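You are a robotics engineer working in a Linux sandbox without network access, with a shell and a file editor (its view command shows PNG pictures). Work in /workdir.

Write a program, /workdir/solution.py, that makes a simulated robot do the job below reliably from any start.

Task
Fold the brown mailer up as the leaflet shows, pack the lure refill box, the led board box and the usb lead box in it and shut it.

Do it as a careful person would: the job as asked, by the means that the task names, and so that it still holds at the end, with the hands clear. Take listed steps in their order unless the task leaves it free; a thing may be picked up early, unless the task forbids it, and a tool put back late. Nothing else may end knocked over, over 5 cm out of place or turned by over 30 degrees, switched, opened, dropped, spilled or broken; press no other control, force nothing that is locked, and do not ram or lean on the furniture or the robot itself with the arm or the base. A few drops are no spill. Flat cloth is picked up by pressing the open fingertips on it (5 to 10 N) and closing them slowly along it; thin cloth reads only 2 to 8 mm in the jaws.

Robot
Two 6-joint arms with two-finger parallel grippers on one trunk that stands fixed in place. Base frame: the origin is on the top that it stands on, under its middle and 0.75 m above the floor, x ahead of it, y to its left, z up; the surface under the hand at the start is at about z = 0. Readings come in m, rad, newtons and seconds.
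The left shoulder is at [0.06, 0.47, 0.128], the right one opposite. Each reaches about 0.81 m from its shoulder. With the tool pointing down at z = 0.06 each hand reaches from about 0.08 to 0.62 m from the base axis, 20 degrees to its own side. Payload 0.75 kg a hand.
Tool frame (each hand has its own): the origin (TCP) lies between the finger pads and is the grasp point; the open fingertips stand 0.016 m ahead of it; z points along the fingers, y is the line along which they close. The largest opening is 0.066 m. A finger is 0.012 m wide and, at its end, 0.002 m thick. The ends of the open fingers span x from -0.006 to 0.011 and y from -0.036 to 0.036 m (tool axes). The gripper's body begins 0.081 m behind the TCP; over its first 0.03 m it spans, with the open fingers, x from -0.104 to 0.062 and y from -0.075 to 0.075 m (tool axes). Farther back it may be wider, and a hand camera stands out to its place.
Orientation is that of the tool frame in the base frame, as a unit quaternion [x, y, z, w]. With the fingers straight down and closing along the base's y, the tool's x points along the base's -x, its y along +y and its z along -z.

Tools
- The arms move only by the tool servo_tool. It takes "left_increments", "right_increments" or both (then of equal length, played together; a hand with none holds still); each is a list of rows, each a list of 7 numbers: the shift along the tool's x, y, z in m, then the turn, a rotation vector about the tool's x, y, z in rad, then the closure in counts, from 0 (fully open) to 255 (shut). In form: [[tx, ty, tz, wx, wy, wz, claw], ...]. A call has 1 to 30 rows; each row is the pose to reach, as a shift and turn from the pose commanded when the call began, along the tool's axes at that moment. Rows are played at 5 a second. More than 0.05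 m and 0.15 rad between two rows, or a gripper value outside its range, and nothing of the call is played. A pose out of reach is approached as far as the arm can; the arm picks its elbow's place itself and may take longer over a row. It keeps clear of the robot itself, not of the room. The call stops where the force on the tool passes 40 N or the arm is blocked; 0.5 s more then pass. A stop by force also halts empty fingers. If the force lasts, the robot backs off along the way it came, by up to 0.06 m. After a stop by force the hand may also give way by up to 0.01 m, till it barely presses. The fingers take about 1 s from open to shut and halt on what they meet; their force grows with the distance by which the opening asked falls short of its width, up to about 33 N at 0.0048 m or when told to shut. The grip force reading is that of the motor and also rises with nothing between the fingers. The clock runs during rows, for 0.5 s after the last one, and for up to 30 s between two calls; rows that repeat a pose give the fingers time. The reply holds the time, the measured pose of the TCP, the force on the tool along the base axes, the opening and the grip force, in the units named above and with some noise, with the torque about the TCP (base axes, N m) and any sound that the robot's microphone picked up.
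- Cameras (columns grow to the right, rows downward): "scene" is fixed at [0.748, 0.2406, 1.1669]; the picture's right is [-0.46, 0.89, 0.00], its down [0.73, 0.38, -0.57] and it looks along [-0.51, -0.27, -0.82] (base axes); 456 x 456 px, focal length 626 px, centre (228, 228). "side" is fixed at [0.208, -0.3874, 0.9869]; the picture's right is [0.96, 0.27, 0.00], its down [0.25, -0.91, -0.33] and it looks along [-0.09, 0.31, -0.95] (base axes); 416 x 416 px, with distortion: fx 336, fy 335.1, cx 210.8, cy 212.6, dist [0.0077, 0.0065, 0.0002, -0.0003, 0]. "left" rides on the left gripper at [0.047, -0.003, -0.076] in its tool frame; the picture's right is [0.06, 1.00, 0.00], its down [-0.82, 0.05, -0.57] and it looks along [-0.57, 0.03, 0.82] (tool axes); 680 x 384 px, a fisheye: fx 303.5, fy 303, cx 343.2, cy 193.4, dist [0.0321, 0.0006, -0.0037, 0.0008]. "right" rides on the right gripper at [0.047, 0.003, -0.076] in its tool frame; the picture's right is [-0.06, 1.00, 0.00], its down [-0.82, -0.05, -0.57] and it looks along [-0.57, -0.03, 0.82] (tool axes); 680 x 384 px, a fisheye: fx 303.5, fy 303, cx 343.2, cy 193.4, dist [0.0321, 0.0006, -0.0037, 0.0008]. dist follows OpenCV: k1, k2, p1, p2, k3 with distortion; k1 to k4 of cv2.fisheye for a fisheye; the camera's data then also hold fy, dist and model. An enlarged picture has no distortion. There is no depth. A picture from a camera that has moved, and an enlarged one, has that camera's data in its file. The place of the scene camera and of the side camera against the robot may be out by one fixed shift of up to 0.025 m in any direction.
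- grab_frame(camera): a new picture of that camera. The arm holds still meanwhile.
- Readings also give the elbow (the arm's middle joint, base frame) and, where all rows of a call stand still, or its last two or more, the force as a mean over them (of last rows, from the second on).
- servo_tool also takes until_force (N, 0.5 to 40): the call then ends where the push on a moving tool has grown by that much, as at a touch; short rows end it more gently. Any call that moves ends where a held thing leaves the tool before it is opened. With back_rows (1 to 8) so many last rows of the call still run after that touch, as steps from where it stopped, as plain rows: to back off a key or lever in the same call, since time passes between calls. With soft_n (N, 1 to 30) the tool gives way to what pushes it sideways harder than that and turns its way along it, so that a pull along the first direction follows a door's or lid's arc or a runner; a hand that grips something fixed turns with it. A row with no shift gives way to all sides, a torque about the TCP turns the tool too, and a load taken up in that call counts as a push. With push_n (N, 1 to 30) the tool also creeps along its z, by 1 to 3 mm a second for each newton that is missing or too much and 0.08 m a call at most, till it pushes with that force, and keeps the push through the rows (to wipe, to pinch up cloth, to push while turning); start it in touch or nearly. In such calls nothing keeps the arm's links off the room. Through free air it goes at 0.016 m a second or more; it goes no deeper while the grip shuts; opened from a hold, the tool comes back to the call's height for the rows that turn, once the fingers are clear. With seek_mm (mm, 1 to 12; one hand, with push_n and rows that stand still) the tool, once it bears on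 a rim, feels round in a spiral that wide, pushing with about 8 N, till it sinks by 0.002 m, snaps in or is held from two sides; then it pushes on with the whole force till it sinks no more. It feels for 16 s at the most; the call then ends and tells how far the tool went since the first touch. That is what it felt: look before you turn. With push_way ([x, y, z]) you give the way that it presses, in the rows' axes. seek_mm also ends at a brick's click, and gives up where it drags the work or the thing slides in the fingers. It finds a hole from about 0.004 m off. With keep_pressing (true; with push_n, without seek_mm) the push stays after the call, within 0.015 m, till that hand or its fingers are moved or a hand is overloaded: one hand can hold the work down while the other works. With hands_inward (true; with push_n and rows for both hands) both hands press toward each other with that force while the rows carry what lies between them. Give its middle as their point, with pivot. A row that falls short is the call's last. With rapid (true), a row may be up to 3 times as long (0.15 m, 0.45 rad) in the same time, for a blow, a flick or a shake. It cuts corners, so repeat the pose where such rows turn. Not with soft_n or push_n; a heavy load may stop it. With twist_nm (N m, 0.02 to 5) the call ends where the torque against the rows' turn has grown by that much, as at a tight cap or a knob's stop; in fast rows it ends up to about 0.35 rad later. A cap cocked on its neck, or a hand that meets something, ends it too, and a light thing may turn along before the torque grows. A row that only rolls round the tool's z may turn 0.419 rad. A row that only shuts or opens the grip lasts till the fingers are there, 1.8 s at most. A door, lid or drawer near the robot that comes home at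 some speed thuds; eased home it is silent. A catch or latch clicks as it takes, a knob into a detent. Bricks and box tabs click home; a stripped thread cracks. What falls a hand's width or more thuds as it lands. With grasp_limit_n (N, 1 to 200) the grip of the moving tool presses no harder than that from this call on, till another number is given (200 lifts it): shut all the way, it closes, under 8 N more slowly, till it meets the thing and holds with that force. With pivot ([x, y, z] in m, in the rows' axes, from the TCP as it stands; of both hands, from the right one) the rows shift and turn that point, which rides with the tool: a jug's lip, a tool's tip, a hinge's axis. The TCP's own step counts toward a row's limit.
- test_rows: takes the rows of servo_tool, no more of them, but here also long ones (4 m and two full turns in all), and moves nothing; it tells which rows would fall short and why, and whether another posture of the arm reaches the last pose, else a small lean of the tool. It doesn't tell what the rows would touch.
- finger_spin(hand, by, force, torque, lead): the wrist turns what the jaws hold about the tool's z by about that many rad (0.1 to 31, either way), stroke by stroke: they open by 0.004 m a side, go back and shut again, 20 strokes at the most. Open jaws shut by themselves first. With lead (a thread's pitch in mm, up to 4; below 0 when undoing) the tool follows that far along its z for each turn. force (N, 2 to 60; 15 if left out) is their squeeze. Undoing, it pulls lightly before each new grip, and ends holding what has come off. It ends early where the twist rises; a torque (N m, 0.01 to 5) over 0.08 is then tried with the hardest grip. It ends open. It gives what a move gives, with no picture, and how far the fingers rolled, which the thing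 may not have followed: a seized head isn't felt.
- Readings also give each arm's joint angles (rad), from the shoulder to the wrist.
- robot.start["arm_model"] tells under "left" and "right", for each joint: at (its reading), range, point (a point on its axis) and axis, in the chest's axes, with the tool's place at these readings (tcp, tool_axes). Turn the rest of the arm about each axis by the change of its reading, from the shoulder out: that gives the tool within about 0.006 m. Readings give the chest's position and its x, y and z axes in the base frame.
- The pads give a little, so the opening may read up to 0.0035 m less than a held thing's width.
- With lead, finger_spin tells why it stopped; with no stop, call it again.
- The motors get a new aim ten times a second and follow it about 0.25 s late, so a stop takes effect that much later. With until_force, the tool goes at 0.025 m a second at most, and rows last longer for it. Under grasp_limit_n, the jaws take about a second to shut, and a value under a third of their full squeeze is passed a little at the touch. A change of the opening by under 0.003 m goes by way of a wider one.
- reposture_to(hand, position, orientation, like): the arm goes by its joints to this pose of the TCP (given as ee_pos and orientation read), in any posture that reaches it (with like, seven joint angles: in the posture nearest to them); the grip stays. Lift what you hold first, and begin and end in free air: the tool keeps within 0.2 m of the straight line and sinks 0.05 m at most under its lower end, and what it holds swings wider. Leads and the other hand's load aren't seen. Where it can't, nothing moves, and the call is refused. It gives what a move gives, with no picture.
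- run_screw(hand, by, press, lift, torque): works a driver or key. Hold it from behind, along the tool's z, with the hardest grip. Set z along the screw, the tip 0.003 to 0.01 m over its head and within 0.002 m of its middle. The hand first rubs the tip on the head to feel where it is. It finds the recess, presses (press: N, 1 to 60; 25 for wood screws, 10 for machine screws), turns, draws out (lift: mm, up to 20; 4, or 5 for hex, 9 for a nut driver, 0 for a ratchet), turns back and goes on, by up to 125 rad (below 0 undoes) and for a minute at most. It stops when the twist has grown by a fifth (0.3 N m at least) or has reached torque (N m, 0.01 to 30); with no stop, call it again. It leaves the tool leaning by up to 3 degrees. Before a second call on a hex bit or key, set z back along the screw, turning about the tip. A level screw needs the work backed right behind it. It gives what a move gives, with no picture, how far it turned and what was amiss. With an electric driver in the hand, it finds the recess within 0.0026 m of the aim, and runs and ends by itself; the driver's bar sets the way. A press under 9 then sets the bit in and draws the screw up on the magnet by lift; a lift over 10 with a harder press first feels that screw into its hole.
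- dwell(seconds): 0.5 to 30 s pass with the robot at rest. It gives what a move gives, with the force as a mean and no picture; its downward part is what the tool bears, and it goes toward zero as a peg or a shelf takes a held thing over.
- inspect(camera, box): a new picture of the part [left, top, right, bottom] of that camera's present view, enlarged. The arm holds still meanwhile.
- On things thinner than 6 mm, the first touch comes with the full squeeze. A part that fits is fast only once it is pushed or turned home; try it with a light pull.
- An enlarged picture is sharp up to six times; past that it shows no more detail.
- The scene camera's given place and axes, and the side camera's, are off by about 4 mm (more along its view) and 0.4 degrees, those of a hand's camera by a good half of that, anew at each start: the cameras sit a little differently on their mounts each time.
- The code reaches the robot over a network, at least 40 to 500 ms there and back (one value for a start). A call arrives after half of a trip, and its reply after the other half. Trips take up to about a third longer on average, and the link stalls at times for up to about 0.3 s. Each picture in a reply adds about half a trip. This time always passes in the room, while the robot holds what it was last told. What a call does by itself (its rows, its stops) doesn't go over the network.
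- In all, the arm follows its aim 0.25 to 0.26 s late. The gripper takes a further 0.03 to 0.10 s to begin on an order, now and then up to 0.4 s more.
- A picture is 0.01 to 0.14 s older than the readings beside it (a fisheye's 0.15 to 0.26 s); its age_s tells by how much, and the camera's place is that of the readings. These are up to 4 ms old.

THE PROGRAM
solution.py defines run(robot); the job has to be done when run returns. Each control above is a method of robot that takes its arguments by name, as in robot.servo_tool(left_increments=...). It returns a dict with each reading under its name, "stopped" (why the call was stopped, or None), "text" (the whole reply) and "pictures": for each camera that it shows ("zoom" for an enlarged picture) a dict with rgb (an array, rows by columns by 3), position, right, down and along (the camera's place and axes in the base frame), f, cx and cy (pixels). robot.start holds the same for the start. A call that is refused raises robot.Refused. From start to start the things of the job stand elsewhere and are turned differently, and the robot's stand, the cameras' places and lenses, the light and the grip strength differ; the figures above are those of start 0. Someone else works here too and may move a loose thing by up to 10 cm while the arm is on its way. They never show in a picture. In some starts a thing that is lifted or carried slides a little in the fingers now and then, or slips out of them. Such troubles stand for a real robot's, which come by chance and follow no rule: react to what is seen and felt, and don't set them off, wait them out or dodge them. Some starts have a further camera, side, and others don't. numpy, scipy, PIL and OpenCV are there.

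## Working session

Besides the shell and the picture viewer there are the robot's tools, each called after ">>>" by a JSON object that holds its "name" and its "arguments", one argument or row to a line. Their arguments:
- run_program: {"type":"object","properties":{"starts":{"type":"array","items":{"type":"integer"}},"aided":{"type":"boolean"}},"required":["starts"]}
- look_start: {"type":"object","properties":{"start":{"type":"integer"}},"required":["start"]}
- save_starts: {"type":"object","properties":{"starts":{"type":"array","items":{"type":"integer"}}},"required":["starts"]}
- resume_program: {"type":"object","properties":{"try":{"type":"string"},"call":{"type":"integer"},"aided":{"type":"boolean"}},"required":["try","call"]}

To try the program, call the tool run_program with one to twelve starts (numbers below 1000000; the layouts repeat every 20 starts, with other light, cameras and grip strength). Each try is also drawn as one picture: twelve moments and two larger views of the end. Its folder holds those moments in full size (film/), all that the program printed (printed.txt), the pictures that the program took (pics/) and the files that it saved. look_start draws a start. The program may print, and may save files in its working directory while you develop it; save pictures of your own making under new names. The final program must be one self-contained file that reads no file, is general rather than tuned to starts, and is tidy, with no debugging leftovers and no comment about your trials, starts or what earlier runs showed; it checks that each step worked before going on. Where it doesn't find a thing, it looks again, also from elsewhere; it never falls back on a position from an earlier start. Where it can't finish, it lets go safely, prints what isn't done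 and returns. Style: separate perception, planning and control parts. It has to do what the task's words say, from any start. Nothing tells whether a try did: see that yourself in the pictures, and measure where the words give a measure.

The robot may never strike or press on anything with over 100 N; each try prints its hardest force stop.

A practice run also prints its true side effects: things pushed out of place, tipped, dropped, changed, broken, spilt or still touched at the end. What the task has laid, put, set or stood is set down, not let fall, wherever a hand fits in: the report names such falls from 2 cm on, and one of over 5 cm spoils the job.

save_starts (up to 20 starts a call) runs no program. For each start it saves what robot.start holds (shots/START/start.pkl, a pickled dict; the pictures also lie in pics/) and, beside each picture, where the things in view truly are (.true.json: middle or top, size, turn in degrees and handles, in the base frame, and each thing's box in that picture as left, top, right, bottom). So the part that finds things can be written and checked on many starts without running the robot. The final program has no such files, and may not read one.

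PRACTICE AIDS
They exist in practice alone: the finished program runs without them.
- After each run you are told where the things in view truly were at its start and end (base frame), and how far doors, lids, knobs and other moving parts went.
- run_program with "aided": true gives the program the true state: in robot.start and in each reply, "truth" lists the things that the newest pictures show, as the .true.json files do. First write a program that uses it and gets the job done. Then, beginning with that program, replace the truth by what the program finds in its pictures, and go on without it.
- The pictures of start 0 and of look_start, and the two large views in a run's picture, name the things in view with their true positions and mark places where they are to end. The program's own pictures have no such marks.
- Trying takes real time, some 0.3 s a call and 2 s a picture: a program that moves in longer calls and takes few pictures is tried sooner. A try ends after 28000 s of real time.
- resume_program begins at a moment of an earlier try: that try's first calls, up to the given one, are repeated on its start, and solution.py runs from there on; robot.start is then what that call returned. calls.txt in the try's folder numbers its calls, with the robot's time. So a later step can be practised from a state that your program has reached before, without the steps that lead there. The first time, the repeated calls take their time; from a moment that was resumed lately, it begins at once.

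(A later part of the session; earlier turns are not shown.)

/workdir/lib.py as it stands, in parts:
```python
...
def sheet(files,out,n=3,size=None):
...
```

```bash
cd /workdir; cat src/e_strokes.py
```

```text
# ---- Strokes: what a hand does to the mailer, laid out in the mailer's own frame ----

TUCKED, SHOVE = 66, 14


class Shape:
    """The mailer folded in some way, in its own frame."""

    def __init__(self, folds, place=np.eye(4)):
        self.folds, self.place = folds, place
        self.frames = Mailer(place, folds).frames()

    def degrees(self, name):
        return float(np.degrees(self.folds[name]))

    def but(self, changes):
        """The same with some creases at other angles, given in degrees."""
        return Shape({**self.folds, **{name: rad(angle) for name, angle in changes.items()}}, self.place)

    def rocked(self, s, degrees):
        """The same tilted so that side s goes up, with its lowest point just off the table."""
        tilt = pose(turn(-s * rad(degrees) * Y))
        return Shape(self.folds, pose(p=(5 - apply(tilt, card_points(self.frames))[:, 2].min()) * Z) @ tilt)

    def toward(self, changes, count):
        """The shapes on the way from this one to those changes."""
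        return [self.but({name: (1 - share) * self.degrees(name) + share * angle for name, angle in changes.items()})
                for share in np.linspace(0, 1, count)]

    def at(self, name, reach, along, depth=0.0):
        """Points given from a panel's hinge: toward its end, along the hinge, and off its middle plane (inward)."""
        panel = PANELS[name]
        return apply(self.frames[name], panel.hinge + scaled(reach, panel.outward) + scaled(along, panel.axis) + scaled(depth, Z))

    def way(self, name, direction):
        return self.frames[name][:3, :3] @ direction

    def cloud(self):
        """Points on the card and their panels; of what lies flat only a few, sunk out of the fingertips' way."""
        points = card_points(self.frames)
        raised = points[:, 2] > 6
        return (np.vstack([points[raised], points[~raised][::40] - 9 * Z]),
                np.append(CARD_PANELS[raised], CARD_PANELS[~raised][::40]))

    def behind(self, names, R, reach, along, opening=0.0, finger=0, gap=0.0):
        """Where a fingertip is when it just touches the first panel's outer face there, or its flank any of the panels."""
        normal, spot = self.way(names[0], Z), self.at(names[0], reach, along, -CARD / 2)
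        rim = np.vstack([apply(self.frames[name], EDGES.point[EDGES.panel == NAMES.index(name)] - CARD / 2 * Z) for name in names])
        local = ((rim - spot[..., None, :]) @ R + finger_end(opening, finger)[..., None, :]).astype(np.float32)
        depth = tip_extent(R, normal)
        for normals, offsets in list(zip(PIECE_NORMALS, piece_offsets(opening)))[:len(FINGERS):2]:
            slope = (normal @ R @ normals.T).astype(np.float32).T[..., None] + 1e-9
            passes = (offsets.astype(np.float32)[:, None, None] - np.moveaxis(local @ normals.T.astype(np.float32), -1, 0)) / slope
            enters, leaves = np.where(slope < 0, passes, -np.inf).max(0), np.where(slope > 0, passes, np.inf).min(0)
            depth = np.maximum(depth, np.where(enters < leaves, leaves, 0).max(-1))
        return spot - scaled(depth + gap, normal)


Phase = namedtuple("Phase", "leg shape opening force squeeze touching")


class Strokes:
    """Many ways to do one thing: the phases are common to all, the tool's poses differ."""

    MARGINS = vec(*[2] * len(FINGERS), *[8] * len(PALM))

    def __init__(self, touches, ways, costs, grip=(200, 200), wait=0, stride=9.0):
        """grip limits the jaws' force as they take hold, and afterward; wait is how many seconds the crease is held.

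        stride is how far the tool goes in one row while it folds.
        """
        self.touches, self.ways, self.costs = np.array([name in touches for name in NAMES]), ways, costs
        self.grip, self.wait, self.stride = grip, wait, stride
        self.phases, self.poses, self.verdicts = [], [], {}

    def add(self, leg, shape, R, point, opening, finger=0, force=NO_FORCE, squeeze=0.0, touching=True):
        """A phase with the end of one finger's pad (finger -1 or 1, 0 for between both) at the point."""
        self.poses.append(stack_poses(R, point - (R @ finger_end(opening, finger)[..., None])[..., 0]))
        self.phases.append(Phase(leg, shape, opening, force, squeeze, touching))

    def tools(self):
        return np.stack(self.poses, 1)

    def openings(self):
        return vec(*(phase.opening for phase in self.phases))

    def above_table(self):
        lows = np.min([hand_lows(tools, phase.opening) for tools, phase in zip(self.poses, self.phases)], 0)
        return (lows[:, :len(FINGERS)].min(1) > -2.5) & (lows[:, len(FINGERS):].min(1) > 8)

    def clears(self, index, cloud=None):
        """Whether the hand keeps off all card but what its fingers are to touch; while it holds, off the card in the cloud."""
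        for i, (tool, phase) in list(enumerate(zip(self.tools[index], self.phases)))[::-1]:
            points, panels = cloud if cloud and i >= self.holding[0] else phase.shape.cloud
            gaps = hand_distances(tool, phase.opening, points)
            if phase.touching:
                gaps[:len(FINGERS), self.touches[panels]] = np.inf
            if (gaps.min(1) < self.MARGINS).any():
                return False
        return True

    def sound(self, index):
        if index not in self.verdicts:
            self.verdicts[index] = self.above_table[index] and self.clears(index)
        return self.verdicts[index]

    def swept(self, count=None):
        """The card in all shapes that it takes during the first so many phases."""
        clouds = [shape.cloud for shape in {id(phase.shape): phase.shape for phase in self.phases[:count]}.values()]
        points, panels = (np.concatenate(part) for part in zip(*clouds))
        kept = np.unique(np.round(points / 7) @ vec(1, 1e3, 1e6), return_index=True)[1]
        return points[kept], panels[kept]

    def holding(self):
        """The phase in which a holding hand stays while the other works."""
        return [max(i for i, phase in enumerate(self.phases) if phase.leg in ("grip", "down", "shift"))]

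    def shape_after(self, leg):
        return [phase.shape for phase in self.phases if phase.leg == leg][-1]

    def keys(self, index, place, *legs):
        return [Key(place @ tool, phase.opening, place[:3, :3] @ phase.force, phase.squeeze)
                for tool, phase in zip(self.tools[index], self.phases) if phase.leg in legs]


def combinations(**options):
    """All combinations of the options, as a record array."""
    return np.rec.fromarrays([grid.ravel() for grid in np.meshgrid(*options.values())], names=list(options))


def finger_end(opening, finger):
    return vec(TIP_X, 0, TIP) + scaled(finger * opening / 2, Y)


def leaning(outward, out, aside, flip):
    """Tools that close along `outward` and lean that way by `out` and along the crease by `aside` degrees."""
    out, aside = rad(out), rad(aside)
    up = scaled(np.cos(aside), scaled(np.cos(out), Z) + scaled(np.sin(out), outward)) + scaled(np.sin(aside), np.cross(outward, Z))
    closing = scaled(flip, scaled(np.cos(out), outward) - scaled(np.sin(out), Z))
    return np.stack([np.cross(up, closing), closing, -up], -1)


def pointing(azimuth, lean, roll):
    """Tools whose hand leans toward the azimuth; all in degrees."""
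    return spin(2, rad(azimuth)) @ spin(1, rad(lean)) @ spin(2, rad(roll)) @ np.diag([-1.0, 1, -1])


def tip_extent(R, direction):
    """How far the shut fingers' end stands out from its middle in a direction."""
    return np.abs(direction @ R) @ vec(6, 2.3, 0)


def settled(degrees):
    """About where a crease comes to rest after being folded so far."""
    return max(0.62 * degrees - 8, 0)


def stand_on(strokes, shape, R, anvil, opening, height, press):
    """The phases in which the inner fingertip comes straight down on the card from a height."""
    inner = -strokes.ways.flip
    strokes.add("hover", shape, R, anvil + height * Z, opening, inner)
    strokes.add("near", shape, R, anvil + 4 * Z, opening, inner)
    strokes.add("set", shape, R, anvil, opening, inner, press / 5)
    strokes.add("set", shape, R, anvil, opening, inner, press)


def feel_for_edge(strokes, shape, outward, R, anvil, opening, press):
    """The same for flat card: the outer fingertip slides over the table till it shoves the card's edge along."""
    ways = strokes.ways
    steep, edge = leaning(outward, 9, ways.aside, ways.flip), anvil + (opening + SHOVE) * outward - CARD * Z
    for leg, beyond, height, force in (("hover", 12, 16, 0), ("near", 12, 4, 0), ("set", 12, 0, 3), ("set", 0, 0, 3), ("set", -SHOVE, 0, 3)):
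        strokes.add(leg, shape, steep, edge + beyond * outward + height * Z, opening, ways.flip, -force * Z)
    strokes.add("set", shape, R, anvil, opening, -ways.flip, press / 3)
    strokes.add("set", shape, R, anvil, opening, -ways.flip, press)


def on_card(panel, ways, reach):
    """Where a fingertip stands on the flat card, so far from a panel's hinge."""
    return panel.hinge + scaled(ways.along, panel.axis) + reach * panel.outward + scaled(CARD / 2 + 6 * np.abs(np.sin(rad(ways.aside))), Z)


Pry = namedtuple("Pry", "tilt first_grip eased grip press drag")


def scissors(shape, name, places, lean, pry):
    """One fingertip stands on a panel's crease while the other grips its end; then the hand rolls over.

    A flat panel is taken gently. The hand then bears down and drags inward, so that the inner finger doesn't slide.
    A panel that already stands steeply slides up the finger as the jaws shut, till it is pinched.
    """
    panel, start, press = PANELS[name], shape.degrees(name), -pry.press * Z
    length, flat, steep = panel.length, start < 6, start > 32
    seat = 3.5 if flat else max(length * np.cos(rad(start)) - 59.5, -0.8)
    after = shape.but({name: settled(lean + (78 if steep else start))})

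    def span(lead):
        return max(length * (np.cos(rad(lead)) - 0.15 * np.sin(rad(lead)) * (not flat)) - seat, 2)

    def add(leg, angle):
        lead = start + (90 - start) * steep * angle / lean
        turned, rolled = shape.but({name: lead + angle}), turn(panel.axis * rad(angle)) @ R
        point = anvil + (2.3 + seat * flat) * np.sin(rad(angle)) * Z
        bearing = flat * np.interp(angle, (0, 2, 30, 52), (0, 1, 1, 0))
        force = (1 + 0.25 * bearing) * press - pry.drag * np.sqrt(bearing) * panel.outward
        strokes.add(leg, turned, rolled, point, span(lead), inner, force, 12 + 4 * flat)
        return turned, rolled, point, span(lead)

    ways = combinations(along=places, aside=(-32, -16, 0, 16, 32), flip=(-1, 1))
    strokes = Strokes([name, panel.parent], ways, np.abs(ways.aside) / 40, grip=(pry.first_grip, pry.grip), stride=9 if steep else 1.5 if flat else 3)
    R, inner = leaning(panel.outward, pry.tilt, ways.aside, ways.flip), -ways.flip
    anvil = on_card(panel, ways, seat - SHOVE * flat)
    if flat:
        feel_for_edge(strokes, shape, panel.outward, R, anvil, span(0), press)
        for angle in np.zeros(4):
            add("grip", angle)
        for angle in np.linspace(0, pry.eased, 4)[1:]:
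            add("raise", angle)
        for angle in (pry.eased, pry.eased, pry.eased, 8, 16, 24):
            add("fold", angle)
    else:
        stand_on(strokes, shape, R, anvil, min(span(start) + 22, 65), 14 + length * np.sin(rad(start)), press)
        add("grip", 0)
        add("fold", lean / 3)
    add("fold", lean * 2 / 3)
    turned, R, point, opening = add("fold", lean)
    strokes.add("open", turned, R, point, opening, inner, press / 3)
    strokes.add("open", turned, R, point, OPEN, inner, press / 3)
    strokes.add("leave", after, R, point + 3 * Z, OPEN, inner)
    strokes.add("leave", after, R, point + 10 * Z - (50 if steep else 25) * R[..., 2], OPEN, inner)
    return strokes


def cracks(shape, name, places, angle):
    """Like a nutcracker: one fingertip stands well inside a raised wall, the other presses the wall down toward it."""
    panel, start, press, lean = PANELS[name], shape.degrees(name), -15 * Z, 32
    inside = min(58 - panel.length * np.cos(rad(start)), 44)
    ways = combinations(along=places, aside=(-32, -16, 0, 16, 32), flip=(-1, 1))
    strokes = Strokes([name, panel.parent], ways, np.abs(ways.aside) / 40, wait=10)
    after = shape.but({name: settled(angle) + 2})

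    def span(wall, hand):
        wall, between = rad(wall), rad(wall - hand)
        at_tip = (inside * np.sin(wall) + CARD / 2) / np.sin(between)
        at_end = inside * np.cos(rad(hand)) + panel.length * (np.cos(between) - 0.14 * np.sin(between))
        return min(max(at_tip, at_end), 65)

    def add(leg, shape, hand, opening, **more):
        strokes.add(leg, shape, leaning(panel.outward, -hand, ways.aside, ways.flip), anvil, opening, -ways.flip, **more)

    anvil = on_card(panel, ways, -inside)
    stand_on(strokes, shape, leaning(panel.outward, 0, ways.aside, ways.flip), anvil, 65, 77, press)
    for wall, hand in ((max(start, 85), lean / 2), (100, lean), (125, lean), (angle, lean)):
        add("fold", shape.but({name: wall}), hand, span(wall, hand), force=press, squeeze=3.0 * (wall > 100))
    add("open", shape.but({name: 125}), lean, span(125, lean), force=press / 2)
    add("open", after, lean, 65, force=press / 4)
    add("leave", after, 10, 65, force=press / 8)
    anvil = anvil + 75 * Z
    add("leave", after, 10, 65)
    return strokes


def pinches(shape, name, places, course, asides=range(-45, 46, 15)):
    """Pinch a panel's end and lead it through a course of legs, shapes and forces."""
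    panel, depth, wide = PANELS[name], 20, 26.0
    ways = combinations(along=places, aside=asides, flip=(-1, 1))
    strokes = Strokes([name], ways, np.abs(ways.aside) / 60)
    held, reach = leaning(panel.outward, 90, ways.aside, ways.flip), panel.length - depth
    R, spot = shape.way(name, held), shape.at(name, reach, ways.along)
    strokes.add("hover", shape, R, spot - scaled(depth - 2 + 26 / np.cos(rad(ways.aside)), R[..., 2]), wide, touching=False)
    strokes.add("near", shape, R, spot, wide)
    for leg, led, force in [("grip", shape, NO_FORCE), *course]:
        R, spot = led.way(name, held), led.at(name, reach, ways.along)
        strokes.add(leg, led, R, spot, CARD, force=force, squeeze=9)
    strokes.add("open", led, R, spot, wide + 10)
    strokes.add("leave", led, R, spot - 45 * R[..., 2], wide + 10)
    return strokes


def then_straddle(strokes, shape, push):
    """Go on from pinches of the front wall: the outer finger stays against it, and the inner comes down on the floor."""
    del strokes.phases[-2:], strokes.poses[-2:]
    ways = strokes.ways
    R, anvil = leaning(-Y, 0, ways.aside, ways.flip), on_card(PANELS["front"], ways, -61)
    for leg, ahead, height, share in (("shift", 4, 40, 0), ("shift", 1, 8, 0), ("shift", 0, 0, 0.3), ("shift", 0, 0, 1),
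< truncated lines 292-376 >
    def add(leg, raised, rolled, lean, reach, opening=None, gap=0.0, back=0.0):
        now, R, tip = tips(raised, rolled, lean, reach, gap)
        if opening is None:
            opening = min((OUTER_X + 2.5 - np.median(s * tip[:, 0])) / np.cos(rad(lean)), OPEN)
        strokes.add(leg, now, R, tip - back * R[..., 2], opening, -ways.flip, touching=not gap)
        return now, R

    reach = np.interp(start + bent, (35, 70), (42, 34))
    if lifted:
        slip_under(strokes, shape, *tips(start, bent, 46, reach)[1:], 32 * s * X)
        add("near", start, bent, 46, reach, 0)
    else:
        add("hover", start, bent, 46, reach, 0, gap=4, back=30)
        add("near", start, bent, 46, reach, 0, gap=4)
    for raised, opening in zip(np.linspace(start, 90, 6)[1:], (0, 0, 15, 40, 55)):
        add("raise", raised, bent + 6, 48 - raised / 12, 40 - raised / 5.5, opening)
    for rolled, opening in zip(np.linspace(bent + 6, max(bent + 12, 98), 4)[1:], (55, 50, None)):
        add("fold", 90, rolled, 42 - rolled / 12, 24, opening)
    add("fold", 90, 112, 24, 28)
    add("finish", 90, 130, 15, 36)
    add("finish", 90, 146, 7, 45)
    done = add("finish", 90, 159, 0, 51)[0].but({top: 90, inner: 90})
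    middle = done.at(outer, 14, ways.along, (TOP_X - INNER_X) / -2)

    def clamp(leg, lean, opening, shift=NO_FORCE, **more):
        strokes.add(leg, done, leaning(s * X, lean, ways.aside, ways.flip), middle + shift, opening, **more)

    for leg, lean, push in (("clamp", 0, 0), ("latch", 3, 0), ("latch", -10, 10), ("latch", -3, 4)):
        clamp(leg, lean, 10, force=-push * Z, squeeze=10)
    clamp("ease", 0, 15)
    clamp("open", 0, 30)
    clamp("open", 0, OPEN, 14 * s * X + 12 * Z)
    clamp("leave", 0, OPEN, 14 * s * X + 69 * Z)
    return strokes


def presses(shape, xs, ys, push=16.0, leans=(0, 16, 32, 46), turns=range(0, 360, 45), level=CARD, opening=0, leg="grip"):
    """Hold the mailer by pressing the fingertips on card that lies flat, or on top of a side wall."""
    ways = combinations(x=xs, y=ys, azimuth=range(0, 360, 30), lean=leans, roll=(0, 180) if opening else turns)
    ways = ways[(ways.lean > 0) | (ways.azimuth == 0) | bool(opening)]
    strokes = Strokes([(part, s) for part in ("outer", "top", "inner") for s in SIDES] * (level > CARD), ways, ways.lean / 80)
    R = pointing(ways.azimuth, ways.lean, ways.roll)
    tip = np.column_stack([ways.x, ways.y, level + tip_extent(R, Z)])
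    strokes.add("hover", shape, R, tip + 12 * Z - 25 * R[..., 2], opening)
    strokes.add("near", shape, R, tip + 5 * Z, opening)
    strokes.add("set", shape, R, tip, opening, force=-push / 5 * Z)
    strokes.add(leg, shape, R, tip, opening, force=-push * Z)
    strokes.add("leave", shape, R, tip + 5 * Z, opening)
    strokes.add("leave", shape, R, tip + 12 * Z - 25 * R[..., 2], opening)
    return strokes


def backstops(shape):
    """Keep the mailer from sliding back by standing both open fingertips against its back wall."""
    ways = combinations(x=(-30, 0, 30), lean=(44, 50, 56), flip=(-1, 1))
    strokes = Strokes(["back"], ways, np.abs(ways.x) / 100)
    R = leaning(X, 0, -ways.lean, ways.flip)
    tips = shape.at("back", 45, ways.x, -CARD / 2) + scaled(tip_extent(R, Y), Y)
    for leg, gap, back in (("hover", 10, 30), ("near", 6, 0), ("grip", -1.5, 0), ("leave", 10, 30)):
        strokes.add(leg, shape, R, tips + gap * Y - back * R[..., 2], OPEN)
    return strokes


def clasps(shape, name, angle, reach, y, asides, wait):
    """Fold a flap onto its panel: one finger pushes it round, the other goes behind the panel, and the jaws close on both.

    y tells where the fingertips are in the flat blank. The hand leans from the side toward the blank's end by one of the asides.
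    """
    s, parent = name[1], PANELS[name].parent
    start, rest = shape.degrees(name), settled(angle)
    ways = combinations(aside=asides, swing=(0, 14, 28), flip=(-1, 1))
    strokes = Strokes([name, parent], ways, np.abs(ways.aside - np.mean(asides)) / 80 + ways.swing / 60, wait=wait)

    def add(leg, folded, gap=0.0, back=0.0):
        now, out = shape.but({name: folded}), np.interp(folded, (0, 120, 160), (112, 96, 88))
        R = shape.way(parent, leaning(s * X, out + ways.swing * ramp(folded, 90, 0), -s * np.sign(y) * ways.aside, ways.flip))
        tip = now.behind([name], R, reach, -s * y, gap=gap) if folded < 125 else now.at(name, reach, -s * y, -CARD / 2)
        height = reach * np.sin(rad(folded)) + CARD
        opening = min(ramp(folded, 25, 60) * (height + 24 * ramp(folded, 140, 100) + gap), OPEN)
        strokes.add(leg, now, R, tip - back * R[..., 2], opening, -ways.flip, squeeze=1.5 * (folded > 125), touching=not gap)

    add("hover", start, 9, 40)
    add("near", start, 9)
    for folded in (15, 30, 45, 60, 80, 100, 120, 140):
        if folded > start + 5:
            add("fold", folded)
    add("fold", angle)
    for folded in (140, 120):
        add("back", folded)
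    add("back", rest, 8)
    add("leave", rest, 10, 40)
    return strokes


def lid_angle(shape):
    """How far the lid has come down from upright, in degrees."""
    return shape.degrees("back") + shape.degrees("lid") - 90


def closes(shape, extra):
    """Bring the lid down by its tuck flap, with one fingertip leading the flap in behind the front wall.

    The other fingertip then takes over on the lid and presses it home.
    """
    ways = combinations(along=(-30, 0, 30), aside=(-30, -15, 0, 15, 30), flip=(-1, 1))
    strokes = Strokes(["tuck", "lid", "front"], ways, np.abs(ways.aside) / 50 + np.abs(ways.along) / 100, wait=20)
    first, bent = lid_angle(shape), shape.degrees("tuck")

    def add(leg, name, lid, tuck, lean, push=0.0, gap=0.0):
        now = shape.but({"lid": lid + 90 - shape.degrees("back"), "tuck": tuck})
        R, normal = leaning(-Y, lean, ways.aside, ways.flip), now.way(name, Z)
        reach, finger = (36, ways.flip) if name == "tuck" else (62, -ways.flip)
        tip = now.at(name, reach, ways.along, -CARD / 2) - scaled(6 * np.abs(normal @ R)[:, 0], normal)
        strokes.add(leg, now, R, tip + gap * Z, 60, finger, push * normal)

    if first < TUCKED:
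        add("hover", "tuck", first, bent, 0, gap=45)
        add("near", "tuck", first, bent, 0, gap=9)
        for lid, tuck, lean in ((first + 10, bent + 20, 0), (25, 90, 0), (38, 106 + extra, 5), (50, 116 + extra, 12),
                                (60, 119 + extra, 20), (67, 115 + extra, 24)):
            add("fold", "tuck", max(lid, min(first + 8, 52)), max(tuck, bent + 20), lean, 4)
        add("fold", "lid", 68, 104, 10, 2)
    else:
        add("hover", "lid", first, bent, -8, gap=35)
        add("near", "lid", first, bent, -8, gap=6)
    for lid, lean, push in ((76, 0, 4), (84, -8, 6), (91, -8, 9 + extra / 2)):
        if lid > first:
            add("fold", "lid", lid, 92, lean, push)
    add("open", "lid", 90, 90, -8, gap=4)
    add("leave", "lid", 90, 90, -8, gap=50)
    return strokes


GRASPS = combinations(aside=range(14, 39, 3), flip=(-1, 1))


def picks(parcel, grasps):
    """Lift a small box by its long sides; laid out in that box's frame."""
    strokes = Strokes([], grasps, np.abs(grasps.aside - 20) / 20 + (grasps.flip < 0), grip=(15, 15))
    R, tips = leaning(X, 0, grasps.aside, grasps.flip), 5 * Z
    for leg, back, ahead in (("hover", 85, 32), ("near", 28, 0), ("set", 0, 0)):
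        strokes.add(leg, None, R, tips + R @ vec(ahead, 0, -back), OPEN)
    for leg, back in (("grip", 0), ("leave", 85)):
        strokes.add(leg, None, R, tips - back * R[..., 2], parcel.size[0], squeeze=OPEN)
    return strokes


def stows(shape, parcel, level, grasps):
    """Set a small box down in the middle of the mailer, which is filled up to a level. The lid may give way a little."""
    strokes = Strokes([], grasps, np.zeros(len(grasps)))
    R, tips = leaning(X, 0, grasps.aside, grasps.flip), vec(0, 6, level + 5)
    shape, above = shape.but({"lid": 83 - shape.degrees("back")}), WALL + 28 - level
    for leg, height in (("hover", above), ("near", 10), ("set", -1.5)):
        strokes.add(leg, shape, R, tips + height * Z, parcel.size[0], squeeze=OPEN)
    for leg, height in (("open", 0), ("leave", above)):
        strokes.add(leg, shape, R, tips + height * Z, OPEN)
    return strokes


# ---- Which arm plays which stroke, and where the mailer has to stand for it ----

class Choice(namedtuple("Choice", "cost side strokes index joints")):
    def keys(self, place, *legs):
        return self.strokes.keys(self.index, place, *legs)


Plan = namedtuple("Plan", "cost work hold")


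def comfort(q):
    """The cost of playing each row of postures; infinite where the arm cannot."""
    room = joint_room(q).min(-1)
    smooth = np.abs(np.diff(q, axis=-2)).max((-1, -2), initial=0) < 1.3
    cramped = ramp(q[..., 2].max(-1), 2.2, 2.6)
    return np.where((room > 0) & smooth, 2 * ramp(room, 0.45, 0) ** 2 + ramp(q[..., 4].min(-1), 0.8, 0.2) + 1.5 * cramped, np.inf)


class Step:
    """The strokes that would do one step, and the holds of which the other hand has to take one."""

    def __init__(self, strokes, holds=None, sides=tuple(SHOULDERS)):
        self.strokes, self.holds, self.sides = strokes, holds, sides
        self.held = len(list(itertools.takewhile(lambda phase: phase.leg != "finish", strokes.phases)))
        self.swept = strokes.swept()
        first = strokes.phases[0].shape.frames
        moves = [any(np.abs(phase.shape.frames[name] - first[name]).max() > 0.01 for phase in strokes.phases) for name in NAMES]
        self.moving = self.swept[0][np.array(moves if any(moves) else strokes.touches)[self.swept[1]] & (self.swept[0][:, 2] > 0)]
        if holds and any(phase.leg == "rock" for phase in holds.phases):
            points = holds.shape_after("rock").cloud[0]
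            self.moving = np.vstack([self.moving, points[points[:, 2] > 0]])
        while_held = strokes.swept(self.held)
        self.hold_clears = functools.cache(lambda index: holds.above_table[index] and holds.clears(index, while_held))

    def pairings(self):
        """The holding hand's phases, each with those of the working hand that go with it."""
        legs = [phase.leg for phase in self.strokes.phases[:self.held]]
        meanwhile = {"rock": ("hover", "near"), "down": ("near",)}
        last = self.holds.holding[0]
        return [(last, np.array(legs) != "")] + [(i, np.isin(legs, meanwhile[phase.leg]))
                                                 for i, phase in enumerate(self.holds.phases[:last]) if phase.leg in meanwhile]

    @staticmethod
    def playable(strokes, chain, place):
        indices = np.flatnonzero(strokes.above_table)
        q = chain.joints(place @ strokes.tools[indices])
        costs = comfort(q) + strokes.costs[indices]
        for i in np.argsort(costs)[:np.isfinite(costs).sum()]:
            yield Choice(costs[i], chain.side, strokes, indices[i], q[i])

    def room_left(self, room, places):
        """How far the moving card stays from the fixed things, and the fingertips from the table's rim."""
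        tips = self.strokes.tools[0] @ vec(0, 0, TIP, 1)
        spots = np.vstack([PANELS["floor"].outline, tips[tips[:, 2] < 12, :2]])
        return np.minimum(room.card_gap(places, self.moving), room.support(places, spots) + 20)

    def choose(self, chains, room, place, margin=0):
        """The best stroke and arm for it with the mailer at this place, and a hold that keeps out of its way."""
        def free(choice):
            return room.arm_gap(chains[choice.side], choice.joints, choice.strokes.openings, coarse=True).min() > 10 + margin

        if self.room_left(room, place[None])[0] < -3:
            return None
        options = heapq.merge(*(self.playable(self.strokes, chains[side], place) for side in self.sides), key=lambda c: c.cost)
        grips, best = {}, None
        for work in itertools.islice((c for c in options if self.strokes.sound(c.index) and free(c)), 10):
            if self.holds is None:
                return Plan(work.cost, work, None)
            if best and work.cost > best.work.cost + 0.3:
                break
            other = OTHER[work.side]
            if other not in grips:
                grips[other] = (c for c in self.playable(self.holds, chains[other], place) if self.hold_clears(c.index) and free(c))
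            grips[other], holds = itertools.tee(grips[other])
            body = Body(chains[work.side], work.joints[:self.held], self.strokes.openings[:self.held])
            for hold in itertools.islice(holds, 120):
                if best and work.cost + hold.cost > best.cost:
                    break
                if all(body.gaps(Body(chains[other], hold.joints[[i]], self.holds.openings[i]))[meanwhile].min() > 26 + margin
                       for i, meanwhile in self.pairings):
                    best = Plan(work.cost + hold.cost, work, hold)
        return best

    def promise(self, chains, places):
        """For many places at once, about what the step would cost there if only the arms' reach counted."""
        def least(strokes, good, phases):
            if strokes is None:
                return dict.fromkeys(chains, 0)
            order = np.random.default_rng(0).permutation(np.flatnonzero(strokes.above_table))
            picked = list(itertools.islice(filter(good, order), 30))
            tools = strokes.tools[picked][:, phases]
            return {side: np.concatenate([
                (comfort(chain.joints(part[:, None, None] @ tools)[..., None, :]).max(-1) + strokes.costs[picked]).min(-1, initial=np.inf)
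                for part in np.array_split(places, len(places) // 200 + 1)]) for side, chain in chains.items()}

        last = max(i for i, phase in enumerate(self.strokes.phases) if phase.leg in ("fold", "finish", "set"))
        works, holds = least(self.strokes, self.strokes.sound, [1, (1 + last) // 2, last]), least(self.holds, self.hold_clears, [2])
        return np.min([works[side] + holds[OTHER[side]] for side in self.sides], 0)


class Shoving(Step):
    """A step that pushes the flat blank some way toward its lid, where it must not run into board or leaflet."""

    def room_left(self, room, places):
        ahead = EDGES.point[(EDGES.outward[:, 1] > 0.3) & ~EDGES.crease][::3] + (SHOVE + 5) * Y
        gaps = room.things_gap(ahead @ np.swapaxes(places[:, :3, :3], 1, 2) + places[:, None, :3, 3])
        return np.minimum(super().room_left(room, places), gaps.min(1) + 6)


class Stowing(Step):
    """A step for the arm that has to fetch a box first, for which it needs room beside the mailer."""

    def __init__(self, strokes, side, source):
        super().__init__(strokes, sides=[side])
        self.source = source

    def room_left(self, room, places):
        spots = (np.linalg.inv(places) @ self.source)[:, :2, 3]
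        needed = np.where(self.swept[0][::5, 2] > WALL + 10, 150, 75)
        return (cdist(spots, self.swept[0][::5, :2]) - needed).min(1)
```

```bash
cd /workdir; python3 -c "
import cv2,dev
ims=[cv2.imread(f'runs/050_start8/f{n}.png') for n in (385,387,389,391,393,414,416,418,420)]
dev.sheet(ims,n=3,H=400)
"; W=200 ./lg 050 8 | grep -v "glance sh" | tail -42
```

```text
  no travel ['left', 'right'] ((25,),)
[382] set+grip l tip [ 0.8 61.2 43.4] err [ 0.8  0.4 -1.6] F [5. 4. 2.] op 66.1
[384] part0 r tip [ -0.9   8.3 147.7] err [-2.3  1.9 -3.9] F [-0. -2.  7.] op 60.2
    snap 385 | BW=91 FW=91? LBE=90 LFE=90? LIW=99 LLW=96 LOW=90? LWT=80 L=24 RBE=90 RFE=90? RIW=99 RLW=93 ROW=90? RWT=80 TF=98 | [389, -97, 2] 70 t0
[386] part2 r tip [  5.6   4.8 108.6] err [ 4.  13.4  1.3] F [-5.  4. -1.] op 59.7
    snap 387 | BW=91 FW=91 LBE=90 LFE=90? LIW=99 LLW=96 LOW=90? LWT=80 L=15 RBE=90 RFE=90? RIW=99 RLW=93 ROW=90? RWT=80 TF=62 | [397, -96, 2] 71 t0
[388] part4 r tip [ 7.7 -3.2 91.6] err [ 6.  14.4  7.5] F [-7.  6.  5.] op 60.1
    snap 389 | BW=91 FW=91 LBE=90 LFE=90? LIW=99 LLW=96 LOW=90? LWT=80 L=30 RBE=90 RFE=90? RIW=99 RLW=93 ROW=90? RWT=80 TF=70 | [397, -96, 2] 71 t0
[390] part6 r tip [  4.8 -25.3 105.2] err [ 2.6  7.6 22.2] F [ 2.  5. 23.] op 62.1
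    snap 391 | BW=91 FW=91 LBE=90 LFE=90? LIW=99 LLW=96 LOW=90? LWT=80 L=10 RBE=90 RFE=90? RIW=99 RLW=93 ROW=90? RWT=80 TF=67 | [426, -113, 2] 65 t0
   TEXT 392 ['stopped in row 5 (right hand): the force on the tool passed its limit at 49 N (the readings are from after the stop); the commanded pose is now the measured one']
[392] fold STOPPED r tip [  6.5 -15.7 100.8] err [0. 0. 0.] F [ 3.  7. 39.] op 59.9
    snap 393 | BW=91 FW=91 LBE=90 LFE=90? LIW=99 LLW=96 LOW=90? LWT=80 RBE=90 RFE=90? RIW=99 RLW=93 ROW=90? RWT=80 TF=102 | [428, -116, 3] 64 t2
  [398] NO sh0.11 mv [-1.   1.9 -4.3] BAD TF=91/45 LLW=134/96 L~90 TF~90 LLW~90 RLW~90
   anchor 399 right [  0.4   -2.33 -12.69]
   anchor 401 left [  0.96   1.85 -10.79]
  [405] seen sh0.82 mv [-12.7 -41.5 -10.4] BAD LLW=134/96 L~0
== FW=90 BW=90 L=8 TF=45 LFE=90 LBE=90 LLW=134 LOW=90 LWT=80 LIW=99 RFE=90 RBE=90 RLW=93 ROW=90 RWT=80 RIW=100 call 405 t=902 cpu=80 | BW=91? FW=91? LBE=90 LFE=90 LIW=99 LLW=96 LOW=90 LWT=80 L=7 RBE=9
 plan ('close', 'lid') 0.62 R:alo=0,asi=15,fli=-1 L:x=0,lea=56,fli=-1 0s
[411] set+grip l tip [-1.7 63.3 42.3] err [-1.6  2.6 -2.7] F [4. 5. 2.] op 66.1
[413] part0 r tip [  1.2   9.  147.7] err [-0.3  2.8 -3.9] F [ 2. -2.  6.] op 59.8
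    snap 414 | BW=91 FW=91? LBE=90 LFE=90? LIW=99 LLW=96 LOW=90? LWT=80 L=24 RBE=90 RFE=90? RIW=99 RLW=93 ROW=90? RWT=80 TF=97 | [420, -124, 2] 60 t0
[415] part2 r tip [  3.1   2.4 108.8] err [1.5 8.2 2.4] F [-6.  3.  3.] op 60.3
    snap 416 | BW=91 FW=91 LBE=90 LFE=90? LIW=99 LLW=96 LOW=90? LWT=80 L=25 RBE=90 RFE=90? RIW=99 RLW=93 ROW=90? RWT=80 TF=110 | [420, -124, 2] 60 t0
   TEXT 417 ['stopped in row 4 (right hand): the held thing left the tool; the commanded pose is now the measured one']
[417] part4 r tip [ 4.8  0.5 90.6] err [0. 0. 0.] F [ 4. -4.  4.] op 59.7
    snap 418 | BW=91 FW=91 LBE=90 LFE=90? LIW=99 LLW=96 LOW=90? LWT=80 L=27 RBE=90 RFE=90? RIW=99 RLW=93 ROW=90? RWT=80 TF=75 | [427, -128, 2] 60 t0
[419] part6 r tip [  5.  -25.2 109. ] err [ 2.6  8.  25.9] F [ 4.  4. 16.] op 61.8
    snap 420 | BW=91 FW=91 LBE=90 LFE=90? LIW=99? LLW=96 LOW=90? LWT=80 L=8 RBE=90 RFE=90? RIW=99 RLW=93 ROW=90? RWT=80 TF=68 | [455, -149, 2] 54 t0
[421] fold r tip [  8.6 -21.6 105.3] err [ 5.9 13.8 33.9] F [ 2.  9. 32.] op 61.8
    snap 422 | BW=91 FW=91 LBE=90 LFE=90? LIW=99? LLW=96 LOW=90? LWT=80 RBE=90 RFE=90? RIW=99 RLW=93 ROW=90? RWT=80 TF=92 | [457, -152, 2] 53 t0
  [428] NO sh0.08 mv [-3.4  0.8 -1.3] BAD L=13/1 TF=77/85 LLW=134/96 L~90 TF~90 LLW~90 RLW~90
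   anchor 429 left [  0.88   1.54 -13.88]
   anchor 431 right [-1.82  0.55 -8.78]
   TEXT 432 ['stopped in row 3 (right hand): the held thing left the tool; the commanded pose is now the measured one']
  [436] seen sh0.80 mv [-25.9 -35.6  -7.9] BAD LLW=144/96 L~0
== FW=90 BW=90 L=12 TF=67 LFE=90 LBE=90 LLW=142 LOW=90 LWT=80 LIW=100 RFE=90 RBE=90 RLW=93 ROW=90 RWT=80 RIW=99 call 436 t=974 cpu=84 | BW=91? FW=91? LBE=90 LFE=90 LIW=99 LLW=96 LOW=90 LWT=80 L=10 RBE
FAILED Trouble('dev: stuck')
  [439] seen sh0.82 mv [ 1.3 -1.3  0.1] BAD LLW=139/96
    snap 440 | BW=91? FW=91? LBE=90 LFE=90 LIW=99 LLW=96 LOW=90 LWT=80 L=10 RBE=90? RFE=90? RIW=99? RLW=93? ROW=90? RWT=80? TF=70 | [438, -167, 2] 52 t0
    snap 442 | BW=91? FW=91? LBE=90 LFE=90 LIW=99 LLW=96 LOW=90 LWT=80 L=10 RBE=90? RFE=90? RIW=99? RLW=93? ROW=90? RWT=80? TF=70 | [438, -167, 2] 52 t0
== END FW=90 BW=90 L=12 TF=69 LFE=90 LBE=90 LLW=140 LOW=90 LWT=80 LIW=100 RFE=90 RBE=90 RLW=93 ROW=90 RWT=80 RIW=99 call 442 t=990 cpu=84 | BW=91? FW=91? LBE=90 LFE=90 LIW=99 LLW=96 LOW=90 LWT=80 L=10
```

View /workdir/my/g.png

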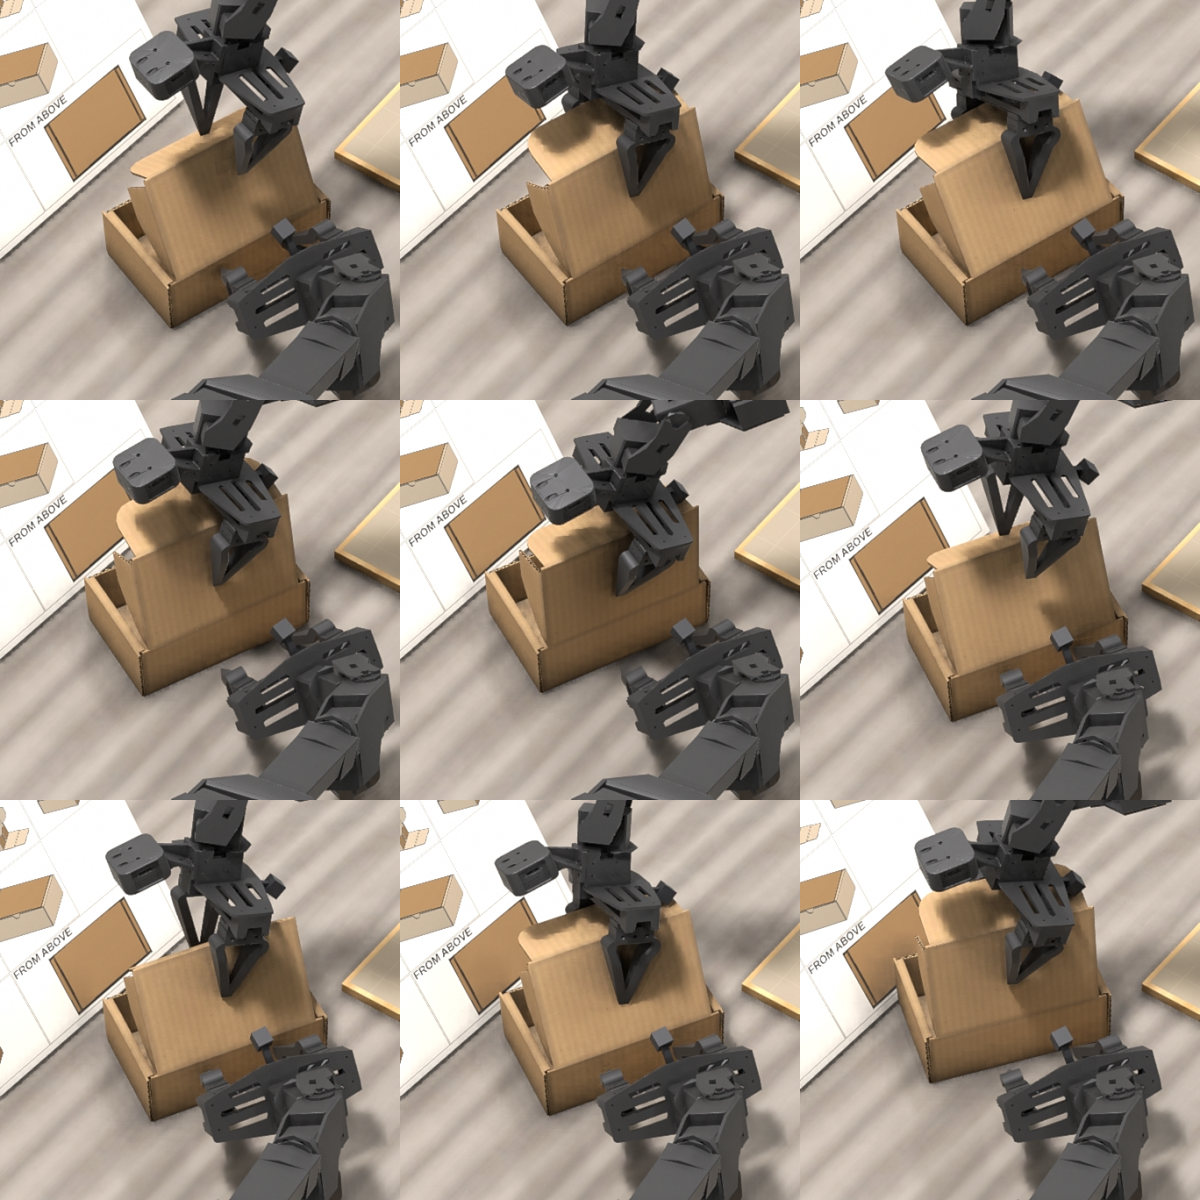

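```bash
cd /workdir; cat src/e_umoves.py; sed -n 1,60p src/b_mailer.py
```

```text
# ---- What is to be done next, by the leaflet's order ----

EARS = [(ear, s) for ear in ("back ear", "front ear") for s in SIDES]
WINGS = [("wing", s) for s in SIDES]
Move = namedtuple("Move", "name crease step")


def front_holds(shape, places, course):
    return pinches(shape, "front", places, course, range(-48, 49, 12))


def rocking(shape, s, degrees):
    """The course on which a hand that holds the front wall tilts the mailer, so that a finger can go in under side s."""
    return [("rock", shape.rocked(s, degrees), NO_FORCE), ("down", shape, NO_FORCE)]


PRIES = [Pry(2, 7.5, 2, 13, 20, 7), Pry(2, 7.5, 2, 15, 20, 11), Pry(3, 7.5, 2, 12, 18, 4)]


def lifting_front(shape, tries):
    """The fingers keep off the front wall's notch."""
    start = shape.degrees("front")
    lean, grip = (45, 25) if start > 32 else (52, 16)
    pry = PRIES[tries % len(PRIES)] if start < 6 else Pry(0, grip, 0, grip, 15, 2)
    return (Shoving if start < 6 else Step)(scissors(shape, "front", (-62, -30, 30, 62), lean, pry))


def overfolding_front(shape, tries):
    return Step(cracks(shape, "front", (-45, 0, 45), min(158 + 4 * tries, 164)))


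def lifting_back(shape, tries, s):
    """Raise back wall and lid together by a wing's far corner, where the back wall's crease is the first to give."""
    level = shape.but({"tipped": 0})
    lifted = level.but({"back": max(shape.degrees("back") + 8, 24)})
    holds = then_straddle(front_holds(shape, (-60, -30, 30, 60), rocking(level, s, 12)), level, 18)
    holds.costs += np.abs(holds.ways.along + s * 60) / 150
    angle = max(86, lifted.degrees("back") + 10)
    return Step(pushes(level, "back", angle, ["lid", *WINGS], {0: (72, s * 90)}, (46, 52), 3, lifted, push=11), holds)


def overfolding_back(shape, tries, s):
    """The fingers take the lid by a wing and then move onto the back wall, so that the lid's own crease holds."""
    spots = {65: (72, s * 95), 110: (22, s * 62), 138: (-9, s * 55)}
    holds = presses(shape, (-158, -146, 146, 158), [0], 14, (20, 30, 40), opening=60)
    holds.costs += np.abs(holds.ways.x - s * 100) / 500
    return Step(pushes(shape, "back", min(148 + 4 * tries, 160), ["lid", *WINGS], spots, (38, 48, 58, 68), 10, push=9), holds)


def folding_ear(shape, tries, name):
    """Fold an ear so far that it rests square; one that stands out would bar the side wall's way."""
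    ear, s = name
    if ear == "front ear":
        strokes = clasps(shape, name, min(165 + 4 * tries, 172), 36, FRONT_Y - 30, (60, 75, 90, 105), 1)
    else:
        spots = {0: (40, -s * (BACK_Y + 30)), 120: (42, -s * (BACK_Y + 24))}
        strokes = pushes(shape, name, min(163 + 4 * tries, 171), [name], spots, (44, 51, 58), 1, follows=(0.3, 0.45, 0.6), gives=12)
    holds = presses(shape, -s * vec(0, 45, 125, 150), (-20, 0, 20), 19, opening=52)
    holds.costs += np.abs(holds.ways.x) / 250
    return Step(strokes, holds)


def righting_back(shape, tries, s):
    """The side wall's top strip can only cap the ears of walls that stand upright."""
    strokes = pushes(shape, "back", 98, ["lid", *WINGS], {0: (72, s * 95)}, (20, 38, 56), rest=84)
    return Step(strokes, presses(shape, (-120, -45, 45, 120), [-20], 16))


def rolling(shape, tries, s):
    """The front wall is held upright meanwhile, or its ear would prop up the top strip."""
    inner, places = ("inner", s), s * vec(30, 45, 60)
    course = [("down", shape.but({"front": 90}), -8 * Z)]
    if shape.at(inner, PANELS[inner].length, 0)[2] > 32:
        return Step(rolls(shape, s), front_holds(shape, places, course))
    lifted = shape.but({("outer", s): 14, ("top", s): 6, inner: 6})
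    return Step(rolls(shape, s, lifted), front_holds(shape, places, rocking(shape, s, 11 if is_rolled(shape, -s) else 8.5) + course))


def seating(shape, tries, s):
    """Press the rolled wall's tabs into their slots, with the fingertips across its top."""
    strokes = presses(shape, [s * 88], (-8, -16), 18 + 3 * tries, (0, 12, 24), level=WALL + CARD, opening=44, leg="fold")
    strokes.costs += np.where(np.abs(strokes.tools[:, 0, 1, 1]) > 0.99, 0, np.inf)
    return Step(strokes)


def folding_wing(shape, tries, s):
    holds = front_holds(shape, (-60, -46, 46, 60), [("down", shape.but({"front": 90}), -8 * Z)])
    return Step(clasps(shape, ("wing", s), min(160 + 5 * tries, 170), 40, LID_Y + 50, (0, 15, 30, 45), 10), holds)


def folding_tuck(shape, tries):
    """The flap is folded only so far that it springs back against the front wall, which keeps the lid shut."""
    angle = 90 + 10 * tries
    course = [("fold", led, NO_FORCE) for led in shape.toward({"tuck": angle}, 7)[1:]]
    course += [("back", led, NO_FORCE) for led in shape.but({"tuck": angle}).toward({"tuck": settled(angle)}, 4)[1:]]
    holds = presses(shape, (-89, 89), (0, 18), 14, (36, 48, 60), level=WALL + CARD)
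    return Step(pinches(shape, "tuck", (-40, 0, 40), course, range(-60, 61, 15)), holds)


def closing(shape, tries):
    return Step(closes(shape, min(5 * tries, 10)), backstops(shape) if lid_angle(shape) < TUCKED else None)


def packing(shape, parcel, level, place, chains, room):
    """The most comfortable way to lift the box at this place, that place (which may be turned about), and the step to stow it."""
    trial = stows(shape, parcel, level, GRASPS)
    strokes = picks(parcel, GRASPS[[trial.sound(i) for i in range(len(GRASPS))]])
    options = [(pick, turned) for turned in (place, place @ planar(0, 0, np.pi))
               for chain in chains.values() for pick in Step.playable(strokes, chain, turned)]
    for pick, turned in sorted(options, key=lambda option: option[0].cost):
        chain = chains[pick.side]
        if room.arm_gap(chain, chain.joints(pose(p=35 * Z) @ turned @ strokes.tools[pick.index]), OPEN).min() > 0:
            return pick, turned, Stowing(stows(shape, parcel, level, strokes.ways[[pick.index]]), pick.side, place)
    raise Trouble(f"the {parcel.name} is out of reach")


def bend(shape, s):
    return shape.degrees(("top", s)) + shape.degrees(("inner", s))


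def is_rolled(shape, s):
    return shape.degrees(("outer", s)) > 80 and bend(shape, s) > 165


def latched(sides):
    """The angles of the creases that are fixed once the tabs of these sides are in their slots."""
    angles = {"front ear": 90, "back ear": 90, "outer": 90, "top": 80, "inner": 99.5}
    walls = dict.fromkeys(("front", "back") if len(sides) == 2 else (), rad(90))
    return {**walls, **{(part, s): rad(angle) for part, angle in angles.items() for s in sides}}


class Agenda:
    """Tells which moves are due for a shape. A crease that has been tried is let off with a little less each time."""

    def __init__(self):
        self.tries, self.clicked = Counter(), set()

    def note(self, move, sounds):
        """Take note of a move that has been made, and of what was heard meanwhile."""
        self.tries[move.name] += 1
        if move.name[0] == "roll":
            self.tries["seat", ("top", move.crease[1])] = 0
        if move.name[0] in ("roll", "seat") and "click" in sounds:
            self.clicked.add(move.crease[1])

    def short(self, shape, crease, name, degrees, leeway=1.5):
        return shape.degrees(crease) < degrees - leeway * self.tries[name, crease]

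    def move(self, name, crease, step, *more):
        return Move((name, crease), crease, lambda shape: step(shape, self.tries[name, crease], *more))

    def walls(self, shape):
        """The moves of which one is due for the four walls to stand; none when they do."""
        short, move = functools.partial(self.short, shape), self.move
        if all(shape.degrees(ear) < 45 for ear in EARS):
            if shape.degrees("back") < 3 and short("front", "lift", 58):
                return [move("lift", "front", lifting_front)]
            if shape.degrees("back") < 3 and short("front", "overfold", 90, 7):
                return [move("overfold", "front", overfolding_front)]
            if shape.degrees("back") < 20 or shape.folds.get("tipped"):
                return [move("lift", "back", lifting_back, s) for s in SIDES]
            if short("back", "overfold", 90, 7):
                return [move("overfold", "back", overfolding_back, s) for s in SIDES]
        open_sides = [s for s in SIDES if not is_rolled(shape, s)]
        for s in set(SIDES) - set(open_sides) - self.clicked:
            if self.tries["seat", ("top", s)] < 2:
                return [move("seat", ("top", s), seating, s)]
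        loose = [ear for ear in EARS if ear[1] in open_sides and short(ear, "fold", 81)]
        if loose:
            return [move("fold", ear, folding_ear, ear) for ear in loose if ear[0] == "back ear" or ("back ear", ear[1]) not in loose]
        if len(open_sides) == 2 and short("back", "right", 83, 3):
            return [move("right", "back", righting_back, s) for s in SIDES]
        return [move("roll", ("inner", s), rolling, s) for s in open_sides]

    def lid(self, shape):
        """The moves of which one is due for the lid to be shut with wings and flap inside; none when it is."""
        if lid_angle(shape) >= 86:
            return []
        if lid_angle(shape) < 35:
            loose = [wing for wing in WINGS if self.short(shape, wing, "fold", 88)]
            if loose:
                return [self.move("fold", wing, folding_wing, wing[1]) for wing in loose]
            if self.short(shape, "tuck", "fold", 30):
                return [self.move("fold", "tuck", folding_tuck)]
        return [self.move("close", "lid", closing)]


# ======================================================================================
# The mailer: a tree of stiff panels joined by creases
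# ======================================================================================
# Mailer frame: origin under the middle of the floor, x to the right, y toward the lid.

CARD = 3.0
FRONT_Y, BACK_Y, LID_Y, TUCK_Y, TUCK_END = -56.5, 56.5, 119.5, 229.1, 285.4
OUTER_X, TOP_X, INNER_X, INNER_END = 93.3, 156.5, 163.2, 223.7
EAR_X, EAR_END, WING_X, WING_END = 90.0, 142.0, 82.0, 135.8
WALL = 63.0
SIDES = (-1, 1)


class Panel(Polygon):
    """A convex piece of card, given where it lies in the flat blank."""

    def __init__(self, parent, hinge, outward, outline):
        super().__init__(outline)
        self.parent = parent
        self.hinge = vec(*hinge, CARD / 2)
        self.outward = vec(*outward, 0)
        self.axis = np.cross(self.outward, Z)
        self.length = np.max((self.outline - hinge) @ outward)


def make_panels():
    def both_x(half):
        return half + [(-x, y) for x, y in half[::-1]]

    def both_y(half):
        return half + [(x, -y) for x, y in half[::-1]]

    panels = {
        "floor": Panel(None, (0, 0), (0, 1), both_x([(OUTER_X, FRONT_Y), (OUTER_X, BACK_Y)])),
        "front": Panel("floor", (0, FRONT_Y), (0, -1), both_x([(EAR_X, FRONT_Y), (EAR_X, FRONT_Y - WALL)])),
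        "back": Panel("floor", (0, BACK_Y), (0, 1), both_x([(EAR_X, BACK_Y), (EAR_X, LID_Y)])),
        "lid": Panel("back", (0, LID_Y), (0, 1), both_x([(WING_X, LID_Y), (WING_X, TUCK_Y)])),
        "tuck": Panel("lid", (0, TUCK_Y), (0, 1), both_x(
            [(77.2, TUCK_Y), (77.2, 263.5), (75.5, 272), (70.7, 279), (63.5, 283.7), (55, TUCK_END)])),
    }
    ear = [(EAR_X, 60.3), (138, 60.3), (EAR_END, 64), (EAR_END, 101.5), (117.5, 115.5), (EAR_X, 117.3)]
    wing = [(WING_X, 122), (90, 123), (98, 126.5), (109, 134), (118, 143), (127, 154), (WING_END, 168),
            (WING_END, 203), (WING_X, 221.5)]
    for s in SIDES:
        def add(name, parent, x, outline):
            panels[name, s] = Panel(parent, (s * x, 0), (s, 0), [(s * u, v) for u, v in outline])

        add("front ear", "front", EAR_X, [(x, -y) for x, y in ear])
        add("back ear", "back", EAR_X, ear)
        add("wing", "lid", WING_X, wing)
        add("outer", "floor", OUTER_X, both_y([(OUTER_X, 57.5), (TOP_X, 57.5)]))
        add("top", ("outer", s), TOP_X, both_y([(TOP_X, 53.7), (INNER_X, 53.7)]))
        add("inner", ("top", s), INNER_X, both_y([(INNER_X, 53.7), (INNER_END, 50.7)]))
    return panels


PANELS = make_panels()
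NAMES = list(PANELS)
```

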